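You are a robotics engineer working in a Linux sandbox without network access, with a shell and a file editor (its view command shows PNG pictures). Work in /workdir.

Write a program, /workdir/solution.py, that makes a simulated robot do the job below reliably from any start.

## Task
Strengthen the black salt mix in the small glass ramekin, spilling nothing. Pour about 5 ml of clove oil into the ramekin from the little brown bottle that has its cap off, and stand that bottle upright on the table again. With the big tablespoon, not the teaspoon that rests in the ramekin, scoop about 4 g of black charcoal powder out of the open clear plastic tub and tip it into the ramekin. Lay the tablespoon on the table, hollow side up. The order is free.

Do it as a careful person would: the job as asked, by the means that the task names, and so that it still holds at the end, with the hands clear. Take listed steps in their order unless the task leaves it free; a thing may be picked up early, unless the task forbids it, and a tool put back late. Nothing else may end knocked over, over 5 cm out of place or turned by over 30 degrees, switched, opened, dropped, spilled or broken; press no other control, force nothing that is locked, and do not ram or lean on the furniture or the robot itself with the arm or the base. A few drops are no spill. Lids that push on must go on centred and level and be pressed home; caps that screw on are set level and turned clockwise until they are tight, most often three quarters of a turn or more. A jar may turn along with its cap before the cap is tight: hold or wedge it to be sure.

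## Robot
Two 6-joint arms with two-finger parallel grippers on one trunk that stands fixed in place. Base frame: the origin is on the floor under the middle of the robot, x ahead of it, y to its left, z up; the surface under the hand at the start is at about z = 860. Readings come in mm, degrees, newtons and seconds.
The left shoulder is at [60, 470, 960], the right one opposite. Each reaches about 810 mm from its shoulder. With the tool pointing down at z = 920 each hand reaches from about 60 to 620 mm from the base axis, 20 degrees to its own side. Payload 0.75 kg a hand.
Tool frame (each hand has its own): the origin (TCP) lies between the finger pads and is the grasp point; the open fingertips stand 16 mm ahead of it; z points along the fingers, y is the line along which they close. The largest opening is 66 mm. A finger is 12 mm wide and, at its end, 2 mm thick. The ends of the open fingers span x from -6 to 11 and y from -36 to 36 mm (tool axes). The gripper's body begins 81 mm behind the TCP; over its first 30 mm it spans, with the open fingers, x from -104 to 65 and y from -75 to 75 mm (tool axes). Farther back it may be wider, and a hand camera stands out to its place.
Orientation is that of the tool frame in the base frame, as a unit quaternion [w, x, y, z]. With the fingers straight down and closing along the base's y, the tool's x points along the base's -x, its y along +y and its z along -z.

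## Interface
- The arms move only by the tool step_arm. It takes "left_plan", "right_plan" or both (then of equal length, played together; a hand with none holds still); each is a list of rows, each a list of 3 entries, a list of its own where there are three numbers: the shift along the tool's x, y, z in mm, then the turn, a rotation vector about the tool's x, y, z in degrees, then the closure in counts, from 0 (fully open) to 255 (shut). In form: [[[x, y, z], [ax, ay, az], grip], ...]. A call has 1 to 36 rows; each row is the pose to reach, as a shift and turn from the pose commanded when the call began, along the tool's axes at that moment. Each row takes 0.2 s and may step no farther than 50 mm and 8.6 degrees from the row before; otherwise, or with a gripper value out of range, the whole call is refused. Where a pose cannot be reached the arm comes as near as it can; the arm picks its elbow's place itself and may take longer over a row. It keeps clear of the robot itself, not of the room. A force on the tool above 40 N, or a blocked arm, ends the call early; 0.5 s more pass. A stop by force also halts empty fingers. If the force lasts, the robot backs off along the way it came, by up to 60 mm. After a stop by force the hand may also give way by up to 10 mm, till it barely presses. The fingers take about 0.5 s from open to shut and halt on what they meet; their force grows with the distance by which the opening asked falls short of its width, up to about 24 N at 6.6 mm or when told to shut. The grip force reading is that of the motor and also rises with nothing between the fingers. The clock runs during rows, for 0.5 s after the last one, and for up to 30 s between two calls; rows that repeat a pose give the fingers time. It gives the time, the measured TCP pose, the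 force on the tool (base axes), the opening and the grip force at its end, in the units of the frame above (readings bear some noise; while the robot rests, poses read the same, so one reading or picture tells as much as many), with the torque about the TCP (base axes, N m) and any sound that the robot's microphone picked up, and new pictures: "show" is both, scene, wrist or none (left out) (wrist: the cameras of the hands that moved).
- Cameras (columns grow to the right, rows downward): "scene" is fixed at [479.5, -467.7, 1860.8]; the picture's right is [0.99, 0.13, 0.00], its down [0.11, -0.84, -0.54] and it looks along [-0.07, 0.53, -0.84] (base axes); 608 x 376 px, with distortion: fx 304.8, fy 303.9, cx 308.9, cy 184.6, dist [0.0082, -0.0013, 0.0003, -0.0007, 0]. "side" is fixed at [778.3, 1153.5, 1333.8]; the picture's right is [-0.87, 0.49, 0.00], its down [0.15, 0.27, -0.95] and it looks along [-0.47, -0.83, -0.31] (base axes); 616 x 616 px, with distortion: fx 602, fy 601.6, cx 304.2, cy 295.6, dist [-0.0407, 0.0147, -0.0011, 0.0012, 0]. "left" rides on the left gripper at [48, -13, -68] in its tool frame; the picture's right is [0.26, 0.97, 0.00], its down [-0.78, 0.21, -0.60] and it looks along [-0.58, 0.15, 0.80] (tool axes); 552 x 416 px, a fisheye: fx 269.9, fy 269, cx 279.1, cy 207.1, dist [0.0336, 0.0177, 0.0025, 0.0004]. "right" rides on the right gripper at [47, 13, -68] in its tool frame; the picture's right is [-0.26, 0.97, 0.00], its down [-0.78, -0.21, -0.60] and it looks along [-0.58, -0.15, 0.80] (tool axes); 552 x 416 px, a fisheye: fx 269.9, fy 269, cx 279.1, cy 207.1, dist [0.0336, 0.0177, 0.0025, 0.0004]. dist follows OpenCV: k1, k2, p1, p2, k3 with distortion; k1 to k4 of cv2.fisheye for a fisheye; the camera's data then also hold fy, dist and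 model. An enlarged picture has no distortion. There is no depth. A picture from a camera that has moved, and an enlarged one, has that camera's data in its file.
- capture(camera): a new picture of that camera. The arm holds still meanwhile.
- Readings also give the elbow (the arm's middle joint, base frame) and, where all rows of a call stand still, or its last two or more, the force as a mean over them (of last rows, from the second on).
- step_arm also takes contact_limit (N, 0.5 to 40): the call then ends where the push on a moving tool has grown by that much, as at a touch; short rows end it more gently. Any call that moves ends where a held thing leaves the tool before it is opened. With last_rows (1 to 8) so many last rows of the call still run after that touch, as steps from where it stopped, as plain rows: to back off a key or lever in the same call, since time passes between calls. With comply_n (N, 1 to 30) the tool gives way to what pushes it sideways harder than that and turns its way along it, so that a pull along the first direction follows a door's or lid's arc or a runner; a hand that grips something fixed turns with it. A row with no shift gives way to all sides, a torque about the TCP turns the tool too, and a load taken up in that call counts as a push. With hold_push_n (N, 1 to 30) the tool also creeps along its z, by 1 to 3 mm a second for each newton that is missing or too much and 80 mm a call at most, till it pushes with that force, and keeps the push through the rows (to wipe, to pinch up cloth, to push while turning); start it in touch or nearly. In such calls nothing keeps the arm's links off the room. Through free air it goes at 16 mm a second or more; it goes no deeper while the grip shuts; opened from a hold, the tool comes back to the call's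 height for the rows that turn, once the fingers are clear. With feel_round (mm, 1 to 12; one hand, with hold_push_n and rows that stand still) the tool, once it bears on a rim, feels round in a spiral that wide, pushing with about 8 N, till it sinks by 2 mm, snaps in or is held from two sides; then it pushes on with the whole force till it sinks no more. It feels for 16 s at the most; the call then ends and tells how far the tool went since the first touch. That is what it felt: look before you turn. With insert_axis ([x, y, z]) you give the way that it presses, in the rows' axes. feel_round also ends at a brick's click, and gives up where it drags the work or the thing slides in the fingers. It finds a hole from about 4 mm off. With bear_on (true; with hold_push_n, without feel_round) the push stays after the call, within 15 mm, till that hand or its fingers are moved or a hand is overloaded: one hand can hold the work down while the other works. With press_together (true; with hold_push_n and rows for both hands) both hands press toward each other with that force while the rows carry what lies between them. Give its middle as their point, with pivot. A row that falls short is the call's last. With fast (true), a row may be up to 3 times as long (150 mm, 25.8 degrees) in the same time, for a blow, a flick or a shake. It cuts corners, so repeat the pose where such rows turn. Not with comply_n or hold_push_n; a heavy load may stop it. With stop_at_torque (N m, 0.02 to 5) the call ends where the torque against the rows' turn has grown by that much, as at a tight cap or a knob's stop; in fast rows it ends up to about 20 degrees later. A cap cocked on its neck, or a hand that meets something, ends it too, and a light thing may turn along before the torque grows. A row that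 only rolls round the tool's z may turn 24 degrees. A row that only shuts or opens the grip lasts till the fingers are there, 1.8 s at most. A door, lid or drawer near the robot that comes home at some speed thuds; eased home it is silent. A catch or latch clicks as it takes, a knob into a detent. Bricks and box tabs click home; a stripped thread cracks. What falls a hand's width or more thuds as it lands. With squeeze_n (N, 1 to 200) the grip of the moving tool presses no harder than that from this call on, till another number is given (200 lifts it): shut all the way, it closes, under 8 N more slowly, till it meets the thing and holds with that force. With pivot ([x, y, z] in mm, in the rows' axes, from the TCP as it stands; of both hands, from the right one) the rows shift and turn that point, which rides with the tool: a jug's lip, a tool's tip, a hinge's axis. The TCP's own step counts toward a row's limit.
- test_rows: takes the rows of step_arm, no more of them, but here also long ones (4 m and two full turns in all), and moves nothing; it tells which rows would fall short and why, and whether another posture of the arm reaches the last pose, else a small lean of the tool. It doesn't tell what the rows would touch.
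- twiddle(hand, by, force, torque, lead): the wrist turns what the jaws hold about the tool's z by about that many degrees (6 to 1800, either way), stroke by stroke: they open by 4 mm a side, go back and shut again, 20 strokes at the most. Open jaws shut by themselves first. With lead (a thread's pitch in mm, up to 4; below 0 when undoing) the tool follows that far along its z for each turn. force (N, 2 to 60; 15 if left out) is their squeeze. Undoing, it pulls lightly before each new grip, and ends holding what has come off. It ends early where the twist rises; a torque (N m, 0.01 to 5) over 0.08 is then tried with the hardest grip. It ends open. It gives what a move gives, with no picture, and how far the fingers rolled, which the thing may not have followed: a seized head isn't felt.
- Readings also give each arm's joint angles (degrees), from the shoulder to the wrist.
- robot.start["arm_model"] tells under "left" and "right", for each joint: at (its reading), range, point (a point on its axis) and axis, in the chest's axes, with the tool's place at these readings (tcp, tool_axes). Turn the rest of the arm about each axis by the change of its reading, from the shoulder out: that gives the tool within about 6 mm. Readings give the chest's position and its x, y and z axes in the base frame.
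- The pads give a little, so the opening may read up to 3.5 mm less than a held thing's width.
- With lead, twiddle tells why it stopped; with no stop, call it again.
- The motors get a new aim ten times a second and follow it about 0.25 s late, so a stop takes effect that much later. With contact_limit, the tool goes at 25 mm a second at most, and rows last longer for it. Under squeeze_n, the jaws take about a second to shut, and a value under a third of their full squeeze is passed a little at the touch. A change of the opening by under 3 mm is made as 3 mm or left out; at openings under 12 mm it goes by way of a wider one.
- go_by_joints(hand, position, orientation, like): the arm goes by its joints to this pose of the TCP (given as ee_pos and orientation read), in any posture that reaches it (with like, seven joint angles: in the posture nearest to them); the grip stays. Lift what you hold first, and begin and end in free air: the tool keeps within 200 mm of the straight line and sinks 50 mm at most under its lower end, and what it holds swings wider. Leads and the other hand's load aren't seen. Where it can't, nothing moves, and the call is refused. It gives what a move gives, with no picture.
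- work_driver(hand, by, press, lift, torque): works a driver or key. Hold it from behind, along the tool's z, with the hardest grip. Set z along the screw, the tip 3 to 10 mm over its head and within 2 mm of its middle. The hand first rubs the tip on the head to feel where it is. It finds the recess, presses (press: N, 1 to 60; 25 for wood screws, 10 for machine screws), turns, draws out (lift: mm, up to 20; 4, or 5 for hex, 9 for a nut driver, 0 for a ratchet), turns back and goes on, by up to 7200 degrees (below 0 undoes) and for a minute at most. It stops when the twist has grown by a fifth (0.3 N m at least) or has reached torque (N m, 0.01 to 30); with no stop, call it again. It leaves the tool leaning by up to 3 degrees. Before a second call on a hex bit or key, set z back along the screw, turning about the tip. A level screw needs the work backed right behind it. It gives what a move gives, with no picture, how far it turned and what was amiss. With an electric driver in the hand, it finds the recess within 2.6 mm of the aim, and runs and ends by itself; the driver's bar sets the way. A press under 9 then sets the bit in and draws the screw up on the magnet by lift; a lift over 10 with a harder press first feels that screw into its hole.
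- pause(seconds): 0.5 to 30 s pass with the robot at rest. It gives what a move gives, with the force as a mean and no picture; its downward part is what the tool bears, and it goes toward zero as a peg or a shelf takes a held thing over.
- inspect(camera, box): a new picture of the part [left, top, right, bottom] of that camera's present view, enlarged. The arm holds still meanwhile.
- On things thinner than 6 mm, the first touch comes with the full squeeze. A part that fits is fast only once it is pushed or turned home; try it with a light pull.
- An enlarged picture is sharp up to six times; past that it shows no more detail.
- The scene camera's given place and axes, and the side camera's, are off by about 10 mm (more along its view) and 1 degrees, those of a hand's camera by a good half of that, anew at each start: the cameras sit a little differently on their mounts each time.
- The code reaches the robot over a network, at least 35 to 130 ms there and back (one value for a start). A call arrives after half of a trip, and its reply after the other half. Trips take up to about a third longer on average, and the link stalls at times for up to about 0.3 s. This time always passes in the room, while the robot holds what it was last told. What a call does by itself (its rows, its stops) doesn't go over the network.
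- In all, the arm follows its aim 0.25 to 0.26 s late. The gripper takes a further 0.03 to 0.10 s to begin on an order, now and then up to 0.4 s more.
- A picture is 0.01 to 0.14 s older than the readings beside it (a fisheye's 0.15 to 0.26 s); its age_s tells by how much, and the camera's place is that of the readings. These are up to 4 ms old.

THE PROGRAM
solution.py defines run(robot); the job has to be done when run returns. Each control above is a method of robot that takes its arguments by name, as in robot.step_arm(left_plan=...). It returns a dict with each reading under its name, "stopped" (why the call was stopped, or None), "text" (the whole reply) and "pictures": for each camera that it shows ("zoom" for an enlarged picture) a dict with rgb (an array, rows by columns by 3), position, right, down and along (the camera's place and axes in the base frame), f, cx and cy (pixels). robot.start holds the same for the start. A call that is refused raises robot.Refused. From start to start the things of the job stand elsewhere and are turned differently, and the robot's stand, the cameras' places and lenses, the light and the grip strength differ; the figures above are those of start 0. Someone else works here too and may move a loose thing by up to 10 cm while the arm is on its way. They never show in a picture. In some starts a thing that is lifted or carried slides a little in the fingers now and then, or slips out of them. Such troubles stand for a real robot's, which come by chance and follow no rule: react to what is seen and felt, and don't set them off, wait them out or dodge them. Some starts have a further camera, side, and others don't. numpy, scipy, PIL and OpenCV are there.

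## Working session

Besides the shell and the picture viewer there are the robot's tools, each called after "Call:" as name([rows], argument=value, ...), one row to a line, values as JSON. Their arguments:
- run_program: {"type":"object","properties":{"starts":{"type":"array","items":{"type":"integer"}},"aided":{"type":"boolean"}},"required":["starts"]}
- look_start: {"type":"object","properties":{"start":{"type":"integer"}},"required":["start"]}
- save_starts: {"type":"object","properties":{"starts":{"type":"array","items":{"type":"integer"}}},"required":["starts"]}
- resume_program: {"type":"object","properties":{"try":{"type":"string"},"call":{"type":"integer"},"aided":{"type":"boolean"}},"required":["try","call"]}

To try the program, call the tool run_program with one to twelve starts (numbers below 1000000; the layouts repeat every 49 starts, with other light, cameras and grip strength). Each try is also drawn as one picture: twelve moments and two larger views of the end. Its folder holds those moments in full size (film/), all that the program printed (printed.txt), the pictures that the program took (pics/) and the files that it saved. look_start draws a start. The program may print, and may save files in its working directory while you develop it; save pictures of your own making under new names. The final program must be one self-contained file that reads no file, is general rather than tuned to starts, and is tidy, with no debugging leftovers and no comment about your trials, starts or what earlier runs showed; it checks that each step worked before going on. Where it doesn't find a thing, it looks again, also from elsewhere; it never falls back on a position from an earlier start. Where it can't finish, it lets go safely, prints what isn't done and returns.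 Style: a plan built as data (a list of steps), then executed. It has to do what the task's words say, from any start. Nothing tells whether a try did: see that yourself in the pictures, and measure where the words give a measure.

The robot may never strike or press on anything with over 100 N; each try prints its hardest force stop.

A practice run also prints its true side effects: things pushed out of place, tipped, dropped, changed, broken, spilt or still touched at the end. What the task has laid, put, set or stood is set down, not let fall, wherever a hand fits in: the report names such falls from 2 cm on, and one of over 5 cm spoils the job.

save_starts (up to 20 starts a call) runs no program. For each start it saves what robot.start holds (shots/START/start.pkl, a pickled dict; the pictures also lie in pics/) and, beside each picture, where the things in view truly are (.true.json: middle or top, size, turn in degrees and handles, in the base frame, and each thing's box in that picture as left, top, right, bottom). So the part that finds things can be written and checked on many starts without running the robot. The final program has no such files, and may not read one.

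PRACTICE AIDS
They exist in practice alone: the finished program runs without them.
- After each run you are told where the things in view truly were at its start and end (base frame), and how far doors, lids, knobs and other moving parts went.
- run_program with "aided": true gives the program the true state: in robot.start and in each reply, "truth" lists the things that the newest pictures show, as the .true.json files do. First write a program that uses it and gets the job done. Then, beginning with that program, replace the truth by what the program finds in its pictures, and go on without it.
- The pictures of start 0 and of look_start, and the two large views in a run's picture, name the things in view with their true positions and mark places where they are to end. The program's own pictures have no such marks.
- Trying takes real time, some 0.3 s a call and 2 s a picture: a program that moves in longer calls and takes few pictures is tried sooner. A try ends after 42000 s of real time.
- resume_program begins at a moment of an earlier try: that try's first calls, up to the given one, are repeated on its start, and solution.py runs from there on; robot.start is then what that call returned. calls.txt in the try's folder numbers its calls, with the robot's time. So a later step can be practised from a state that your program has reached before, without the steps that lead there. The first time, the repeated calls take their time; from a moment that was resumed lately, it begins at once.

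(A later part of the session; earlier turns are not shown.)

```bash
cd /workdir; cat src/a_geom.py src/b_arm.py
```

```text
import contextlib
import heapq
import itertools
from collections import Counter, namedtuple

import cv2
import numpy as np
from scipy import ndimage
from scipy.spatial.distance import cdist
from scipy.spatial.transform import Rotation

UP = np.array([0.0, 0.0, 1.0])


# ---------------------------------------------------------------- geometry

def unit(v):
    v = np.asarray(v, float)
    return v / np.linalg.norm(v, axis=-1, keepdims=True)


def turn(vector):
    """Rotation matrix of a rotation vector in degrees."""
    return Rotation.from_rotvec(np.asarray(vector, float), degrees=True).as_matrix()


def turn_vector(matrix):
    return Rotation.from_matrix(matrix).as_rotvec(degrees=True)


def spin(axis, degrees):
    """Rotation matrices about the x (0), y (1) or z (2) axis."""
    a, i, j = np.radians(degrees), (axis + 1) % 3, (axis + 2) % 3
    out = np.zeros(np.shape(a) + (3, 3))
    out[..., axis, axis] = 1
    out[..., i, i] = out[..., j, j] = np.cos(a)
    out[..., j, i] = np.sin(a)
    out[..., i, j] = -out[..., j, i]
    return out


def angle(y, x):
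    return np.degrees(np.arctan2(y, x))


def pose(axes=None, origin=(0, 0, 0)):
    out = np.zeros(np.shape(origin)[:-1] + (4, 4))
    out[..., :3, :3] = np.eye(3) if axes is None else axes
    out[..., :3, 3] = origin
    out[..., 3, 3] = 1
    return out


def inverse(t):
    return pose(t[:3, :3].T, -t[:3, :3].T @ t[:3, 3])


def apply(t, points):
    """Points moved by one pose, or a list of points moved by each of many poses."""
    return np.asarray(points, float) @ np.swapaxes(t[..., :3, :3], -1, -2) + (t[:3, 3] if t.ndim == 2 else t[..., None, :3, 3])


def shifted(t, shift):
    return pose(None, shift) @ t


def turned_about(t, vector, point):
    r = turn(vector)
    return pose(r, point - r @ point) @ t


def blend(a, b, share):
    r = a[:3, :3] @ turn(share * turn_vector(a[:3, :3].T @ b[:3, :3]))
    return pose(r, a[:3, 3] + share * (b[:3, 3] - a[:3, 3]))


def gap(a, b):
    """Distance in mm and angle in degrees between two poses."""
    return (np.linalg.norm(a[:3, 3] - b[:3, 3]),
            np.linalg.norm(turn_vector(a[:3, :3].T @ b[:3, :3])))


def level(heading):
    return np.array([np.cos(np.radians(heading)), np.sin(np.radians(heading)), 0.0])


def heading_of(v):
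    return angle(v[1], v[0])


def wrap(degrees):
    return (degrees + 180.0) % 360.0 - 180.0


def tool_axes(heading, pitch, roll=0.0):
    """Fingers point along heading, pitch degrees below level; roll 0 has the camera underneath."""
    return spin(2, heading) @ spin(1, 90 + pitch) @ spin(2, roll)


# ---------------------------------------------------------------- cameras

COVER_CELL = 4


class View:
    """A picture with its lens and the pose of its camera."""

    def __init__(self, picture):
        self.rgb = np.asarray(picture["rgb"], np.uint8)
        self.height, self.width = self.rgb.shape[:2]
        self.focal = np.array([picture["f"], picture.get("fy", picture["f"])], float)
        self.centre = np.array([picture["cx"], picture["cy"]], float)
        self.model = picture.get("model")
        self.dist = np.asarray(picture.get("dist", np.zeros(5)), float)
        u, _, vt = np.linalg.svd(np.column_stack([picture[k] for k in ("right", "down", "along")]))
        self.pose = pose(u @ vt, picture["position"])
        self.free = np.full((self.height // COVER_CELL + 1, self.width // COVER_CELL + 1), np.inf)

    def lens(self, local):
        """Pixels of points given in the camera's own axes."""
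        x, y, z = local[..., 0], local[..., 1], local[..., 2]
        k = self.dist
        if self.model == "fisheye":
            r = np.hypot(x, y) + 1e-9
            a = np.arctan2(r, z)
            s = a * a
            scale = a * (1 + s * (k[0] + s * (k[1] + s * (k[2] + s * k[3])))) / r
            x, y = x * scale, y * scale
        else:
            z = np.maximum(z, 0.3 * np.hypot(x, y) + 1e-6)
            x, y = x / z, y / z
            if self.model == "radial":
                s = np.minimum(x * x + y * y, 2.0)
                scale = 1 + s * (k[0] + s * (k[1] + s * k[4]))
                x, y = (x * scale + 2 * k[2] * x * y + k[3] * (s + 2 * x * x),
                        y * scale + 2 * k[3] * x * y + k[2] * (s + 2 * y * y))
        return np.stack([x, y], -1) * self.focal + self.centre

    def pixels(self, points):
        return self.lens(apply(inverse(self.pose), points))

    def rays(self, pixels):
        pixels = np.asarray(pixels, float)
        m = (pixels - self.centre) / self.focal
        if self.model == "fisheye":
            r = np.linalg.norm(m, axis=-1, keepdims=True) + 1e-9
            table = np.linspace(0, 1.6, 400)
            bent = table * np.polyval(np.r_[self.dist[3::-1], 1.0], table ** 2)
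            a = np.interp(r, bent, table)
            local = np.concatenate([m / r * np.sin(a), np.cos(a)], -1)
        else:
            if self.model == "radial":
                m = cv2.undistortPoints(m.reshape(-1, 1, 2), np.eye(3), self.dist).reshape(m.shape)
            local = unit(np.concatenate([m, np.ones_like(m[..., :1])], -1))
        return local @ self.pose[:3, :3].T

    def on_plane(self, pixels, z):
        rays = self.rays(pixels)
        return self.pose[:3, 3] + rays * (z - self.pose[2, 3]) / rays[..., 2:]

    def inside(self, pixels, margin=0):
        u, v = pixels[..., 0], pixels[..., 1]
        return (u >= margin) & (v >= margin) & (u <= self.width - 1 - margin) & (v <= self.height - 1 - margin)

    def cover(self, centres, radii):
        """Notes how far the camera sees in each direction before one of these balls is in the way."""
        away = centres - self.pose[:3, 3]
        far = np.linalg.norm(away, axis=1)
        keep = far > radii + 15
        rays = self.rays((np.indices(self.free.shape)[::-1].transpose(1, 2, 0) + 0.5) * COVER_CELL)
        hit = rays @ away[keep].T > np.sqrt(far[keep] ** 2 - (radii[keep] + 1) ** 2)
        self.free = np.minimum(self.free, np.where(hit, far[keep], np.inf).min(-1))

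    def sees(self, points):
        """Pixels of points, and which of them lie in the picture uncovered."""
        pixels = self.pixels(points)
        cell = (np.clip(pixels, 0, [self.width - 1, self.height - 1]) / COVER_CELL).astype(int)
        far = np.linalg.norm(points - self.pose[:3, 3], axis=-1)
        return pixels, self.inside(pixels, 3) & (far < self.free[cell[..., 1], cell[..., 0]])


# ---------------------------------------------------------------- kinematics

class Kinematics:
    """Closed-form model of one arm, with its measures taken from the robot's own description."""

    def __init__(self, start, side):
        model = start["arm_model"][side]
        points = np.array(model["point"]) + start["chest position"]
        self.shoulder = points[1]
        self.upper = np.linalg.norm(points[3] - points[1])
        self.fore = np.linalg.norm(points[5] - points[3])
        self.hand = np.linalg.norm(np.array(model["tcp"]) + start["chest position"] - points[5])
        mirror, upper = np.sign(model["axis"][0][2]), points[3] - points[1]
        self.lean = angle(upper[2], upper @ level(mirror * model["at"][0])) + model["at"][1]
        self.signs = np.array([mirror, 1, 1, 1, mirror, 1, mirror])
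        self.limits = np.array(model["range"], float)

    def chain(self, joints):
        """The elbow's place and the tool's pose, for one set of joint angles or many."""
        q = np.asarray(joints) * self.signs
        base = spin(2, q[..., 0])
        elbow = self.shoulder + self.upper * (base @ spin(1, q[..., 1] - self.lean))[..., 0]
        fore = base @ spin(1, q[..., 1] + q[..., 3])
        axes = fore @ spin(2, q[..., 4]) @ spin(1, q[..., 5]) @ spin(2, q[..., 6])
        return elbow, pose(axes, elbow + self.fore * fore[..., 2] + self.hand * axes[..., 2])

    def forward(self, joints):
        return self.chain(joints)[1]

    def solve(self, target, bent=1, roll=None):
        """Joint angles for tool poses, the wrist bent one way (1) or the other (-1), or with a given forearm roll."""
        w = target[..., :3, 3] - self.hand * target[..., :3, 2] - self.shoulder
        far = np.linalg.norm(w, axis=-1)
        bend = np.arccos(np.clip((far ** 2 - self.upper ** 2 - self.fore ** 2) / (2 * self.upper * self.fore), -1, 1))
        rise = np.arcsin(w[..., 2] / far) + np.arctan2(self.fore * np.sin(bend), self.upper + self.fore * np.cos(bend))
        yaw, slope, lift = angle(w[..., 1], w[..., 0]), 90 + np.degrees(bend - rise), self.lean - np.degrees(rise)
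        m = spin(1, -slope) @ spin(2, -yaw) @ target[..., :3, :3]
        roll = angle(bent * m[..., 1, 2], bent * m[..., 0, 2]) if roll is None else roll * self.signs[4]
        m = spin(2, -roll) @ m
        pitch = angle(m[..., 0, 2], m[..., 2, 2])
        m = spin(1, -pitch) @ m
        twist = angle(m[..., 1, 0] - m[..., 0, 1], m[..., 0, 0] + m[..., 1, 1])
        return self.signs * np.stack([yaw, lift, 0 * yaw, slope - lift, roll, pitch, twist], -1)


# ---------------------------------------------------------------- arms

TABLE = 860.0


class Trouble(Exception):
    """A step did not work."""


class Stopped(Trouble):
    """The robot ended a move early."""


# The hand as balls (x, y, z, radius) in the tool's axes; a finger's y counts from its pad.
FINGER = np.array([(2, 1, 11.5, 5), (0, 4, 0, 9), (-9, 9, -15, 9), (6, 9, -15, 9), (-14, 13, -30, 11), (8, 13, -30, 11),
                   (-19, 17, -47, 14), (16, 17, -47, 14), (0, 15, -65, 22)])
PALM = np.array([(x, y, -88, 17) for x in (-20, 7) for y in range(-63, 64, 21)]
                + [(33, 17, -84, 18), (49, 17, -83, 18), (-12, 0, -118, 34), (-58, 0, -118, 30), (-96, 0, -118, 32)], float)
WRIST = np.array([(0, 0, -155, 43), (0, 0, -195, 46)], float)


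class Link:
    """The robot and its newest readings."""

    def __init__(self, robot):
        self.robot, self.reply = robot, robot.start


class Arm:
    """Moves one arm through true poses, allowing for its joints' offsets, sag and friction."""

    def __init__(self, link, side):
        self.link, self.robot, self.side = link, link.robot, side
        self.kin = Kinematics(self.robot.start, side)
        self.outward = np.sign(self.kin.shoulder[1])
        self.offsets = np.zeros(7)
        self.base = np.eye(4)
        self.mount = np.eye(4)
        self.sense = np.zeros(7)
        self.learnt = {-1: np.zeros(7), 1: np.zeros(7)}
        self.command = self.kin.forward(self.joints - self.droop(self.joints, self.sense))
        self.grip, self.load = 0, ()
        self.lens = self.robot.start["pictures"][side]
        self.seat = inverse(self.read_pose()) @ View(self.lens).pose

    def reading(self, name):
        return np.array(self.link.reply[f"{self.side}_{name}"], float)

    @property
    def joints(self):
        return self.reading("joint angles")

    @property
    def pose(self):
        return self.correction(self.joints) @ self.read_pose()

    @property
    def camera(self):
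        """The pose of the hand's camera in the tool's axes."""
        return self.seat @ self.mount

    def read_pose(self):
        return pose(Rotation.from_quat(np.roll(self.reading("orientation"), -1)).as_matrix(), self.reading("ee_pos"))

    def forward(self, joints):
        return self.base @ self.kin.forward(joints + self.offsets)

    def correction(self, joints):
        return self.forward(joints) @ inverse(self.kin.forward(joints))

    def solve(self, target, bent=1):
        """Joint readings that put the tool at true poses."""
        return self.kin.solve(inverse(self.base) @ target, bent) - self.offsets

    def room(self, q):
        """Degrees left to the nearest joint limit or to the stretched elbow."""
        room = np.minimum(q - self.kin.limits[:, 0], self.kin.limits[:, 1] - q)
        return np.minimum(np.delete(room, 2, -1).min(-1) - 3, q[..., 3] - 24)

    def follow(self, target, near):
        """Joint readings next to given ones; a nearly straight wrist gives up some yaw rather than spin round."""
        options = [near + wrap(self.solve(target, bent) - near) for bent in (1, -1)]
        q = min(options, key=lambda option: abs(option[4] - near[4]))
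        most = 1.0 + 0.12 * q[5] ** 2
        if abs(q[4] - near[4]) > most:
            roll = near[4] + np.clip(q[4] - near[4], -most, most) + self.offsets[4]
            local = aim = inverse(self.base) @ target
            for _ in range(5):
                q = self.kin.solve(aim, roll=roll)
                aim = shifted(aim, 0.7 * (local - self.kin.forward(q))[:3, 3])
            q = near + wrap(q - self.offsets - near)
        return q

    def hand(self, load):
        finger = FINGER + [0, self.reading("width") / 2, 0, 0]
        return np.vstack([np.reshape(load, (-1, 4)), finger, finger * [1, -1, 1, 1], PALM * [1, -self.outward, 1, 1], WRIST])

    def balls(self, q, load=()):
        """Centres and radii of balls that fill the load, the hand and the arm at these joint readings."""
        hand = self.hand(load)
        elbow, tool = self.kin.chain(q + self.offsets)
        elbow, wrist = elbow[..., None, :], apply(tool, [(0, 0, -self.kin.hand)])
        share = np.linspace(1 / 7, 1, 7)[:, None]
        corner = wrist + 1.2 * (elbow - wrist)
        centres = [apply(tool, hand[:, :3]), wrist + share * (corner - wrist), corner + share * (self.kin.shoulder - corner)]
        return apply(self.base, np.concatenate(centres, -2)), np.r_[hand[:, 3], [42] * 7, [50] * 7]

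    def droop(self, q, sense):
        """By how much each joint rests off its command after moving in the given sense."""
        kin, t = self.kin, self.kin.forward(q)
        out = level(q[0] * kin.signs[0])
        wrist = t[:3, 3] - kin.hand * t[:3, 2] - kin.shoulder
        elbow = kin.upper * np.cos(np.radians(q[1] - kin.lean))
        fore = unit(wrist - elbow * out + kin.upper * np.sin(np.radians(q[1] - kin.lean)) * UP)
        hand = np.cross(UP, 0.88 * t[:3, 2] - 0.09 * t[:3, 0])
        hand_out = hand @ np.cross(UP, out)
        load_shoulder = 0.00917 * elbow + 0.0125 * wrist @ out + hand_out
        load_elbow = 0.0125 * (wrist @ out - elbow) + hand_out
        hinge = np.cross(fore, t[:3, 2])
        sag = np.array([0, 0.2 + 0.16 * load_shoulder, 0, 0.085 * load_elbow, 0.48 * hand @ fore * kin.signs[4],
                        0.38 * hand @ hinge / (np.linalg.norm(hinge) + 1e-6), 0])
        friction = np.array([0.17, 0.48 + 0.088 * abs(load_shoulder), 0, 0.45, 0.23, 0.26, 0.28])
        return sag - sense * friction + ((1 + sense) * self.learnt[1] + (1 - sense) * self.learnt[-1]) / 2

    def line(self, targets, step=25.0, degrees=7.0, since=None):
        """Joint readings along straight stretches through the target poses."""
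        rows = [self.joints if since is None else since]
        a = self.forward(rows[0])
        for b in targets:
            far, swung = gap(a, b)
            count = int(max(far / step, swung / degrees, 1) + 0.9)
            for i in range(count):
                rows.append(self.follow(blend(a, b, (i + 1) / count), rows[-1]))
                if self.room(rows[-1]) < -2:
                    raise Trouble(f"the {self.side} arm cannot reach a pose on its way")
            a = b
        return rows[1:]

    def play(self, rows, **options):
        """Run through joint readings, one a row, leading each joint by its sag and friction."""
        aims, rest, sense, previous = [], self.joints, self.sense.copy(), self.command
        travelled = np.zeros(7)
        for q in rows:
            moving = np.abs(q - rest) > np.where(np.sign(q - rest) == sense, 0.0, 0.09)
            travelled = np.where(moving & (np.sign(q - rest) != sense), 0, travelled) + moving * np.abs(q - rest)
            sense = np.where(moving, np.sign(q - rest), sense)
            rest = np.where(moving, q, rest)
            lead = np.clip(rest - self.droop(rest, sense), self.kin.limits[:, 0], self.kin.limits[:, 1])
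            aim = self.kin.forward(lead)
            far, swung = gap(previous, aim)
            count = int(max(far / 45, swung / 8.3)) + 1
            aims += [blend(previous, aim, (i + 1) / count) for i in range(count)]
            previous = aim
        self.send(aims, **options)
        self.sense = sense
        miss = np.clip(self.joints - rest, -0.5, 0.5)
        for way in (-1, 1):
            learn = (sense == way) & (travelled > 0.05) & (np.abs(self.joints - rest).max() < 1.0)
            self.learnt[way] = np.clip(self.learnt[way] + 0.5 * miss * learn, -0.8, 0.8)

    def send(self, aims, **options):
        for first in range(0, len(aims), 36):
            part, back = aims[first:first + 36], inverse(self.command)
            plan = [[(back @ t)[:3, 3].tolist(), turn_vector((back @ t)[:3, :3]).tolist(), int(self.grip)] for t in part]
            self.link.reply = self.robot.step_arm(**{self.side + "_plan": plan}, **options)
            self.command = part[-1]
            if self.link.reply["stopped"]:
                self.sense = np.zeros(7)
                self.command = self.kin.forward(self.joints - self.droop(self.joints, self.sense))
                raise Stopped(f"the {self.side} arm stopped: {self.link.reply['stopped']}")

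    def move(self, *targets, step=25.0, degrees=7.0, **options):
        self.play(self.line(targets, step, degrees), **options)

    def ease(self, target):
        """Comes to rest at a pose, ever more slowly."""
        start = self.pose
        far = max(gap(start, target)[0], 1.0)
        self.move(*[blend(target, start, left / far) for left in (16, 10, 6, 3, 1, 0) if left < far], step=12)
        self.rest()

    def rest(self):
        """Take the lead off the joints, so that friction holds them still."""
        self.sense = np.zeros(7)
        self.send([self.kin.forward(self.joints - self.droop(self.joints, self.sense))])

    def swing(self, goal, since=None, step=40.0, degrees=7.5):
        """Joint readings along a straight line in joint space."""
        since = self.joints if since is None else since
        probes = [self.kin.forward(since + (goal - since) * s) for s in np.linspace(0, 1, 9)]
        far, swung = np.max([gap(a, b) for a, b in zip(probes, probes[1:])], 0) * 8
        count = int(max(far / step, swung / degrees, np.abs(goal - since).max() / 10)) + 1
        return [since + (goal - since) * (i + 1) / count for i in range(count)]

    def open_to(self, width, **options):
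        self.grip = int(np.clip(round(255 * (1 - width / 66.0)), 0, 255))
        self.send([self.command] * 3, **options)

    def view(self, picture):
        """A picture of this hand's camera, placed where the camera truly is."""
        view = View(picture)
        view.arm, view.joints, view.read = self, self.joints, view.pose
        view.pose = self.correction(view.joints) @ view.read @ self.mount
        return view

    def look(self):
        return self.view(self.robot.capture(camera=self.side)["pictures"][self.side])

    def outlook(self):
        """The camera's present field of view, without taking a picture."""
        view = self.view(self.lens)
        view.pose = self.pose @ self.camera
        return view


class FixedCamera:
    """The scene camera, with the same ways of looking as a hand's."""

    def __init__(self, robot, name):
        self.robot, self.side = robot, name
        self.mount = np.eye(4)

    def correction(self, joints):
        return np.eye(4)

    def view(self, picture):
        view = View(picture)
        view.arm, view.joints, view.read = self, None, view.pose
        view.pose = view.read @ self.mount
        return view

    def look(self):
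        return self.view(self.robot.capture(camera=self.side)["pictures"][self.side])

    def outlook(self):
        return self.view(self.robot.start["pictures"][self.side])
```

```bash
cd /workdir; cat src/f_plan.py src/g_moves.py
```

```text
# ---------------------------------------------------------------- keeping clear of things

# Each thing as upright posts (x, y, radius, height) where it stands, and as balls (x, y, z, radius) when carried.
POSTS = {
    "tub": [(0, 0, TUB_RADIUS, TUB_HEIGHT)],
    "ramekin": [(0, 0, RAMEKIN_RADIUS, RAMEKIN_HEIGHT)],
    "teaspoon": [(x, 0, 7, top + 1) for x, _, top, _ in TEASPOON_PROFILE],
    "bottle": [(0, 0, BOTTLE_RADIUS, BOTTLE_HEIGHT)],
    "spoon": [(x, 0, 12, 15 + 0.12 * x) for x in range(-90, 40, 20)] + [(56, 0, 23, 15), (78, 0, 23, 15)],
}
BALLS = {
    "bottle": np.array([(0, 0, 9, 15), (0, 0, 21, 14), (0, 0, 33, 14), (0, 0, 47, 9), (0, 0, 55, 9)], float),
    "spoon": np.array([(x, 0, 14 + 0.15 * x, 7) for x in range(-30, 40, 13)]
                      + [(x, y, 9, 12) for x in (52, 68, 82) for y in (-10, 10)] + [(92, 0, 11, 9)], float),
}
LEAST_CLEARANCE, AMPLE_CLEARANCE = 5.0, 25.0
TRAVEL_HEIGHT = TUB_HEIGHT + 12
LARGEST_SHIFT = 100.0
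UNSEEN_CLUTTER = np.array([(1e4 + 200, 0, 1e4, 100), (1e4 + 650, 0, 1e4, 300)])

# Degrees by which a point looked at lies above and beside the picture's middle, and the roll about the line of sight.
CAMERA_TURNS = [(rise, aside, roll) for rise, aside in ((14, 0), (22, 0), (24, 22), (24, -22))
                for roll in (0, 45, -45, 90, -90, 135, -135, 180)]


def posts_of(name, place):
    posts = np.array(POSTS[name], float)
    tops = apply(place, posts[:, [0, 1, 3]])
    return np.c_[tops[:, :2], posts[:, 2], tops[:, 2] - TABLE]


def lowest(place, balls):
    return (balls[:, :3] @ place[2, :3] - balls[:, 3]).min() + place[2, 3] - TABLE


def raised(arm, tool):
    """The pose straight above at which the hand and its load pass over all the things of the job."""
    return shifted(tool, max(TRAVEL_HEIGHT - lowest(tool, arm.hand(arm.load)), 0) * UP)


def carried(name, in_hand):
    return np.c_[apply(in_hand, BALLS[name][:, :3]), BALLS[name][:, 3]]


def post_distance(points, posts):
    """How far each point is from the nearest of some upright posts."""
    flat = points.reshape(-1, 3)
    if len(posts) == 0:
        return np.full(points.shape[:-1], 1e3)
    aside, above = cdist(flat[:, :2], posts[:, :2]) - posts[:, 2], flat[:, 2:] - TABLE - posts[:, 3]
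    apart = np.hypot(np.maximum(aside, 0), np.maximum(above, 0)) + np.minimum(np.maximum(aside, above), 0)
    return apart.min(1).reshape(points.shape[:-1])


def ball_distance(points, centres, radii):
    radii = np.broadcast_to(radii, centres.shape[:-1]).ravel()
    return (cdist(points.reshape(-1, 3), centres.reshape(-1, 3)) - radii).min(1).reshape(points.shape[:-1])


class Workspace:
    """Where the things stand, and ways for an arm that keep clear of them and of the other arm."""

    def __init__(self, arms):
        self.arms = arms
        self.places = {}
        self.corners = None
        self.clutter = UNSEEN_CLUTTER

    def other(self, arm):
        return self.arms[arm is self.arms[0]]

    def posts(self, without=(), margin=0.0):
        return np.vstack([self.clutter] + [posts_of(name, place) + [0, 0, margin, 0]
                                           for name, place in self.places.items() if name not in without])

    def vacancy(self, name, place):
        """How much room a thing would have there, from the others and from the table's edge."""
        own = posts_of(name, place)
        feet = np.c_[own[:, :2], np.full(len(own), TABLE)]
        return (np.minimum(post_distance(feet, self.posts([name])), inset(feet, self.corners)) - own[:, 2]).min()

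    def clearance(self, arm, rows, load=None, touch=(), margin=0.0, other_rows=None):
        """The least gap at each row; the load, or else the fingers, may touch what is named."""
        other, load = self.other(arm), arm.load if load is None else load
        centres, radii = arm.balls(np.array(rows), load)
        theirs = other.balls(other.joints if other_rows is None else other_rows, other.load)
        front = len(load) or 2 * len(FINGER)
        above = centres[..., 2] - TABLE
        above[:, :len(load) + 2 * len(FINGER)] += 1e3 * ("table" in touch)
        things = np.c_[post_distance(centres[:, :front], self.posts(touch, margin)),
                       post_distance(centres[:, front:], self.posts((), margin))]
        gaps = np.minimum(np.minimum(above, things), ball_distance(centres, *theirs) - 15) - radii
        hand, limbs = slice(0, -16), slice(-13, None)
        own = np.linalg.norm(centres[:, hand, None] - centres[:, None, limbs], axis=-1) - radii[hand, None] - radii[limbs]
        return np.minimum(gaps.min(1), own.min((1, 2)) + 15)

    def choose(self, arm, options, **bulk):
        """Yields (cost, what, joint readings) for each (cost, what, tool poses) that the arm can run through, the best first."""
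        queue, poses = [], np.array([option[2] for option in options])
        for bent in (1, -1) if options else ():
            rows = arm.solve(poses, bent)
            room = np.minimum(arm.room(rows), np.abs(rows[..., 5]) - 11).min(1)
            smooth = np.abs(np.diff(rows, axis=1)).max((1, 2), initial=0) < 80
            for k in np.flatnonzero(smooth & (room > 0)):
                cost = options[k][0] + (1 - min(room[k] / 15, 1)) ** 2 + np.abs(rows[k, 0] - arm.joints).sum() / 1500
                queue.append((cost, len(queue), False, options[k][1], rows[k]))
        heapq.heapify(queue)
        while queue:
            cost, order, checked, what, rows = heapq.heappop(queue)
            if checked:
                yield cost, what, rows
                continue
            least = self.clearance(arm, rows, **bulk).min()
            if least > LEAST_CLEARANCE:
                heapq.heappush(queue, (cost + 2 * (1 - min(least / AMPLE_CLEARANCE, 1)) ** 2, order, True, what, rows))

    def is_free(self, arm, rows):
        """Whether a way keeps ample clearance except near its ends, even if a thing is moved meanwhile."""
        tools = arm.forward(np.array(rows))[:, :3, 3]
        for margin in (LARGEST_SHIFT, 0.0):
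            gaps = self.clearance(arm, rows, margin=margin)
            needed = [gaps[k] + 0.15 * np.linalg.norm(tools - tools[k], axis=1) for k in (0, -1)]
            if (gaps < np.minimum(np.minimum(*needed), AMPLE_CLEARANCE) - 3).any():
                return False
        return True

    def route(self, arm, goal, lean=180.0):
        """Rows of a free way through joint space on which the load leans no more than that, or None."""
        since, upward = arm.joints, arm.forward(arm.joints)[2, :3]
        random = np.random.default_rng(0)
        pace = (25.0, 5.0) if len(arm.load) else (40.0, 7.5)
        for trial in range(200):
            detour = random.uniform([-20, -70, 0, -40, -20, -35, -20], [20, 0, 0, 25, 20, 35, 20], (2, 7))
            shares = random.uniform([0, 0.5], [0.5, 1])[:, None]
            stops = [since, *(since + shares * (goal - since) + min(trial / 50, 1) * detour), goal]
            probes = np.concatenate([np.linspace(a, b, 8) for a, b in zip(stops, stops[1:])])
            if (arm.forward(probes)[:, 2, :3] @ upward).min() < np.cos(np.radians(lean)):
                continue
            if trial and arm.room(np.array(stops[1:3])).min() < 0:
                continue
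            rows = [q for a, b in zip(stops, stops[1:]) for q in arm.swing(b, a, *pace)]
            if self.is_free(arm, [since] + rows):
                return rows
        return None

    def carry(self, arm, goal):
        """Rows of a free way on which the tool turns no more than it has to, or None."""
        ends = [arm.forward(arm.joints), arm.forward(goal)]
        for lift in (0, 20, 50, 100, 160):
            top = max(end[2, 3] for end in ends) + lift
            try:
                rows = arm.line([shifted(end, (top - end[2, 3]) * UP) for end in ends] + ends[1:], 16, 4)
            except Trouble:
                continue
            if np.abs(rows[-1] - goal).max() < 25 and self.is_free(arm, [arm.joints] + rows):
                return rows + arm.swing(goal, rows[-1])
        return None

    def manoeuvre(self, arm, options, touch=(), lean=180.0):
        """The best of the (cost, what, tool poses) options, begun from travel height: what, the way there, its rows."""
        options = [(cost, what, [raised(arm, poses[0]), *poses]) for cost, what, poses in options]
        for _, what, rows in itertools.islice(self.choose(arm, options, touch=touch), 40):
            way = (len(arm.load) and self.carry(arm, rows[0])) or self.route(arm, rows[0], lean)
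            if way:
                return what, way, rows
        raise Trouble(f"the {arm.side} arm has no free way there")

    def viewpoints(self, arm, target, angles, other_rows, watched):
        """Yields joint readings from which a hand's camera sees a point along one of the (cost, heading, dip) angles."""
        theirs = self.other(arm).balls(watched)
        posts = self.posts()
        posts = posts[np.linalg.norm(posts[:, :2] - target[:2], axis=1) > posts[:, 2] + 25]
        options = []
        for cost, heading, dip in angles:
            sight = tool_axes(heading, dip)[:, 2]
            for distance in (200, 250, 320, 400):
                line = target - np.outer(np.arange(15, distance, 8), sight)
                if min(ball_distance(line, *theirs).min(), post_distance(line, posts).min()) < 8:
                    continue
                for rise, aside, roll in CAMERA_TURNS:
                    axes = turn(sight * roll) @ tool_axes(heading + aside, dip + 36 - rise)
                    tool = pose(axes, target - distance * sight - axes @ arm.camera[:3, 3])
                    options.append((cost + distance / 400 + abs(roll) / 900 + abs(aside) / 200, None, [tool]))
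        for _, _, rows in self.choose(arm, options, margin=LARGEST_SHIFT, other_rows=other_rows):
            yield rows[0]


# ---------------------------------------------------------------- the poses of the job

LIP = np.array([7.7, 0.0, BOTTLE_HEIGHT])
BOTTLE_GRIP_HEIGHT = 20.0
POUR_TILT = 93.7

HANDLE_GRIP = -46.0
PINCH = np.array([9.0, 0.0, 9.5])
SPOON_KEEL = np.array([(x, 0, top - depth) for x, _, top, depth in SPOON_PROFILE])
HANDLE_LINE = np.linspace((-75, 0, 0.5), (5, 0, 14.2), 81)
SLANT, CARRY_PITCH = -10.0, 25.0
TUB_MOUTH = 41.5


def backed(tool, distance):
    return tool @ pose(None, [0, 0, -distance])


def held_over(name, axes, point, spot, height):
    """A carried thing with one of its points plumb over a spot and its lowest part at a height."""
    place = pose(axes, spot - axes @ point)
    return shifted(place, (height - lowest(place, BALLS[name])) * UP)


def from_behind(tool):
    return [backed(tool, distance) for distance in (65, 40, 20, 0)]


def bottle_grip(place, heading, pitch):
    return pose(tool_axes(heading, pitch), place[:3, 3] + BOTTLE_GRIP_HEIGHT * UP)


def bottle_grasps(place):
    return [(how[1] / 16, how, from_behind(bottle_grip(place, *how))) for how in itertools.product(range(0, 360, 3), (40, 48, 56))]


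def tilt_of(place):
    return np.degrees(np.arccos(min(place[2, 2], 1.0)))


def pouring(teaspoon, heading, side, twist, lift, tilt):
    """The bottle tilted towards a heading, so that the oil falls between the teaspoon and the ramekin's wall."""
    axes = spin(2, heading) @ spin(1, tilt) @ spin(2, twist)
    spot = apply(teaspoon, [2, side * 24, 0]) - 3 * level(heading)
    return held_over("bottle", axes, spin(2, -twist) @ LIP, spot, RAMEKIN_HEIGHT + lift)


def pours(teaspoon, grip):
    """Ways to pour, all with the hand above the lip."""
    return [(how[3] / 12 + abs(how[2]) / 300 + how[1] * level(how[0]) @ teaspoon[:3, 1] / 4, how,
             [pouring(teaspoon, *how, tilt) @ grip for tilt in (0, 30, 55, 75, 90, 102)])
            for how in itertools.product(range(0, 360, 10), (-1, 1), (-55, -28, 0, 28, 55), (9, 18, 30))]


def handle_grip(pitch):
    """The tool in the axes of the lying spoon, its fingertips just over the table on both sides of the handle."""
    axes = tool_axes(0, pitch)
    return pose(axes, [HANDLE_GRIP, 0, 0.5] - axes @ [7 if pitch < 90 else -3, 0, 16])


def middle_grip(slant):
    """The tool in the spoon's axes, with the handle well inside the fingers' width."""
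    axes = tool_axes(0, slant)
    return pose(axes, [-52, 0, 4.4] - axes @ [1, 0, PINCH[2]])


def slant_of(grip):
    return angle(-grip[2, 2], grip[0, 2])


def pinch_of(grip):
    """The point of the handle that the fingers bear on."""
    return HANDLE_LINE[np.argmin(np.linalg.norm(HANDLE_LINE - apply(grip, PINCH), axis=1))]


def swung(grip, slant):
    """The grip after the spoon has swung between the fingers until they are at this angle to it."""
    return turned_about(grip, [0, slant - slant_of(grip), 0], pinch_of(grip))


def propped(grip, slant, pitch):
    """The tool at this pitch and at this angle to a spoon whose bowl rests on the table."""
    lifted = turned_about(np.eye(4), [0, pitch - slant, 0], SPOON_BOWL)
    return shifted(lifted, -apply(lifted, SPOON_KEEL)[:, 2].min() * UP) @ swung(grip, slant)


def straightening(pitch, last_pitch):
    """The tool as it lifts the handle, so that the loosely held spoon swings into line with the fingers."""
    return [propped(handle_grip(pitch), (1 - share) * pitch, pitch + share * (last_pitch - pitch)) for share in np.linspace(0, 1, 7)[1:]]


def from_above(tool):
    return [shifted(tool, height * UP) for height in (45, 20, 0)]


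def spoon_grasps(place, straighten):
    return [(abs(pitch - (42 if straighten else 78)) / 100 + last_pitch / 30, (pitch, last_pitch),
             [place @ tool for tool in from_above(handle_grip(pitch)) + straighten * straightening(pitch, last_pitch)])
            for pitch in range(42, 139, 12) for last_pitch in ((42, 52) if straighten else (0,))]


def laying(grip, pitch):
    """The tool as it sets the bowl on the table and lowers the handle."""
    slant = slant_of(grip)
    tools = [propped(grip, now, max(slant, pitch)) for now in np.linspace(slant, max(slant, pitch), 5)]
    return from_above(tools[0]) + tools[1:]


def dipped(tub, heading, out, height, least=CARRY_PITCH, margin=5.0):
    """The spoon with its tip that far out from the tub's middle, as flat as the near rim lets it lie."""
    run, rise = out + TUB_MOUTH, TUB_HEIGHT - height
    far = np.hypot(run, rise)
    below = SPOON_TIP[2] - np.interp(SPOON_TIP[0] - far, SPOON_KEEL[:, 0], SPOON_KEEL[:, 2])
    axes = spin(2, heading) @ spin(1, max(angle(rise, run) + angle(below + margin, far), least))
    return pose(axes, tub[:3, 3] + out * level(heading) + height * UP - axes @ SPOON_TIP)


def leaning(tub, heading, height=7):
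    """The spoon as it stands in the tub by itself."""
    return dipped(tub, heading, 32, height, margin=0)


def tub_grasps(place):
    return [((slant - SLANT) / 30, slant, from_above(place @ middle_grip(slant))) for slant in (SLANT, 10, 35, 60, 85)]


def scooping(tub, heading, bite):
    """The spoon from over the tub down into the powder, by the bite on to the far wall, up along it and out."""
    floor, entry = 8 + max(8 - bite, 0), 33 - max(bite, 8)
    stops = [(22, 115), (16, 88, 36), (entry - 10, 58, 44), (entry - 14, 36), (entry, floor), (33, floor),
             (33, floor + 14), (31, 48), (28, 68), (25, 90), (22, 115)]
    return [dipped(tub, heading, *stop) for stop in stops]


def scoops(tub, grip):
    return [((27 - bite) / 12, (heading, bite), [place @ grip for place in scooping(tub, heading, bite)])
            for heading in range(-150, 151, 6) for bite in (9, 15, 21, 27)]


def resting(tub, heading, height):
    return scooping(tub, heading, 0)[:6:-1] + [leaning(tub, heading, height)]


def rests(tub, grip):
    """Ways to stand the spoon in the tub so that it can be taken again for a scoop."""
    return [(cost + height / 50, (heading, height), [place @ grip for place in resting(tub, heading, height)] + tools[5::-1])
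            for cost, (heading, _), tools in scoops(tub, middle_grip(SLANT)) for height in (9, 20)]


def tipping(spot, rim, heading, pitch, roll, lift):
    """The spoon turned step by step until its load has slid off over a spot."""
    edge = SPOON_TIP - [abs(roll) / 9, roll / 11, 1]
    return [held_over("spoon", spin(2, heading) @ spin(1, CARRY_PITCH + share * (pitch - CARRY_PITCH)) @ spin(0, share * roll),
                      edge, spot, rim + lift) for share in np.linspace(0, 1, 7)]


def tips(spot, rim, grip):
    ends = [(pitch, side * roll) for pitch, roll in ((25, 125), (45, 115), (65, 105)) for side in (-1, 1)] + [(100, 0)]
    return [(lift / 12 + pitch / 80, (heading, pitch, roll, lift),
             [place @ grip for place in tipping(spot, rim, heading, pitch, roll, lift)])
            for heading in range(-150, 151, 10) for pitch, roll in ends for lift in (8, 18)]
```

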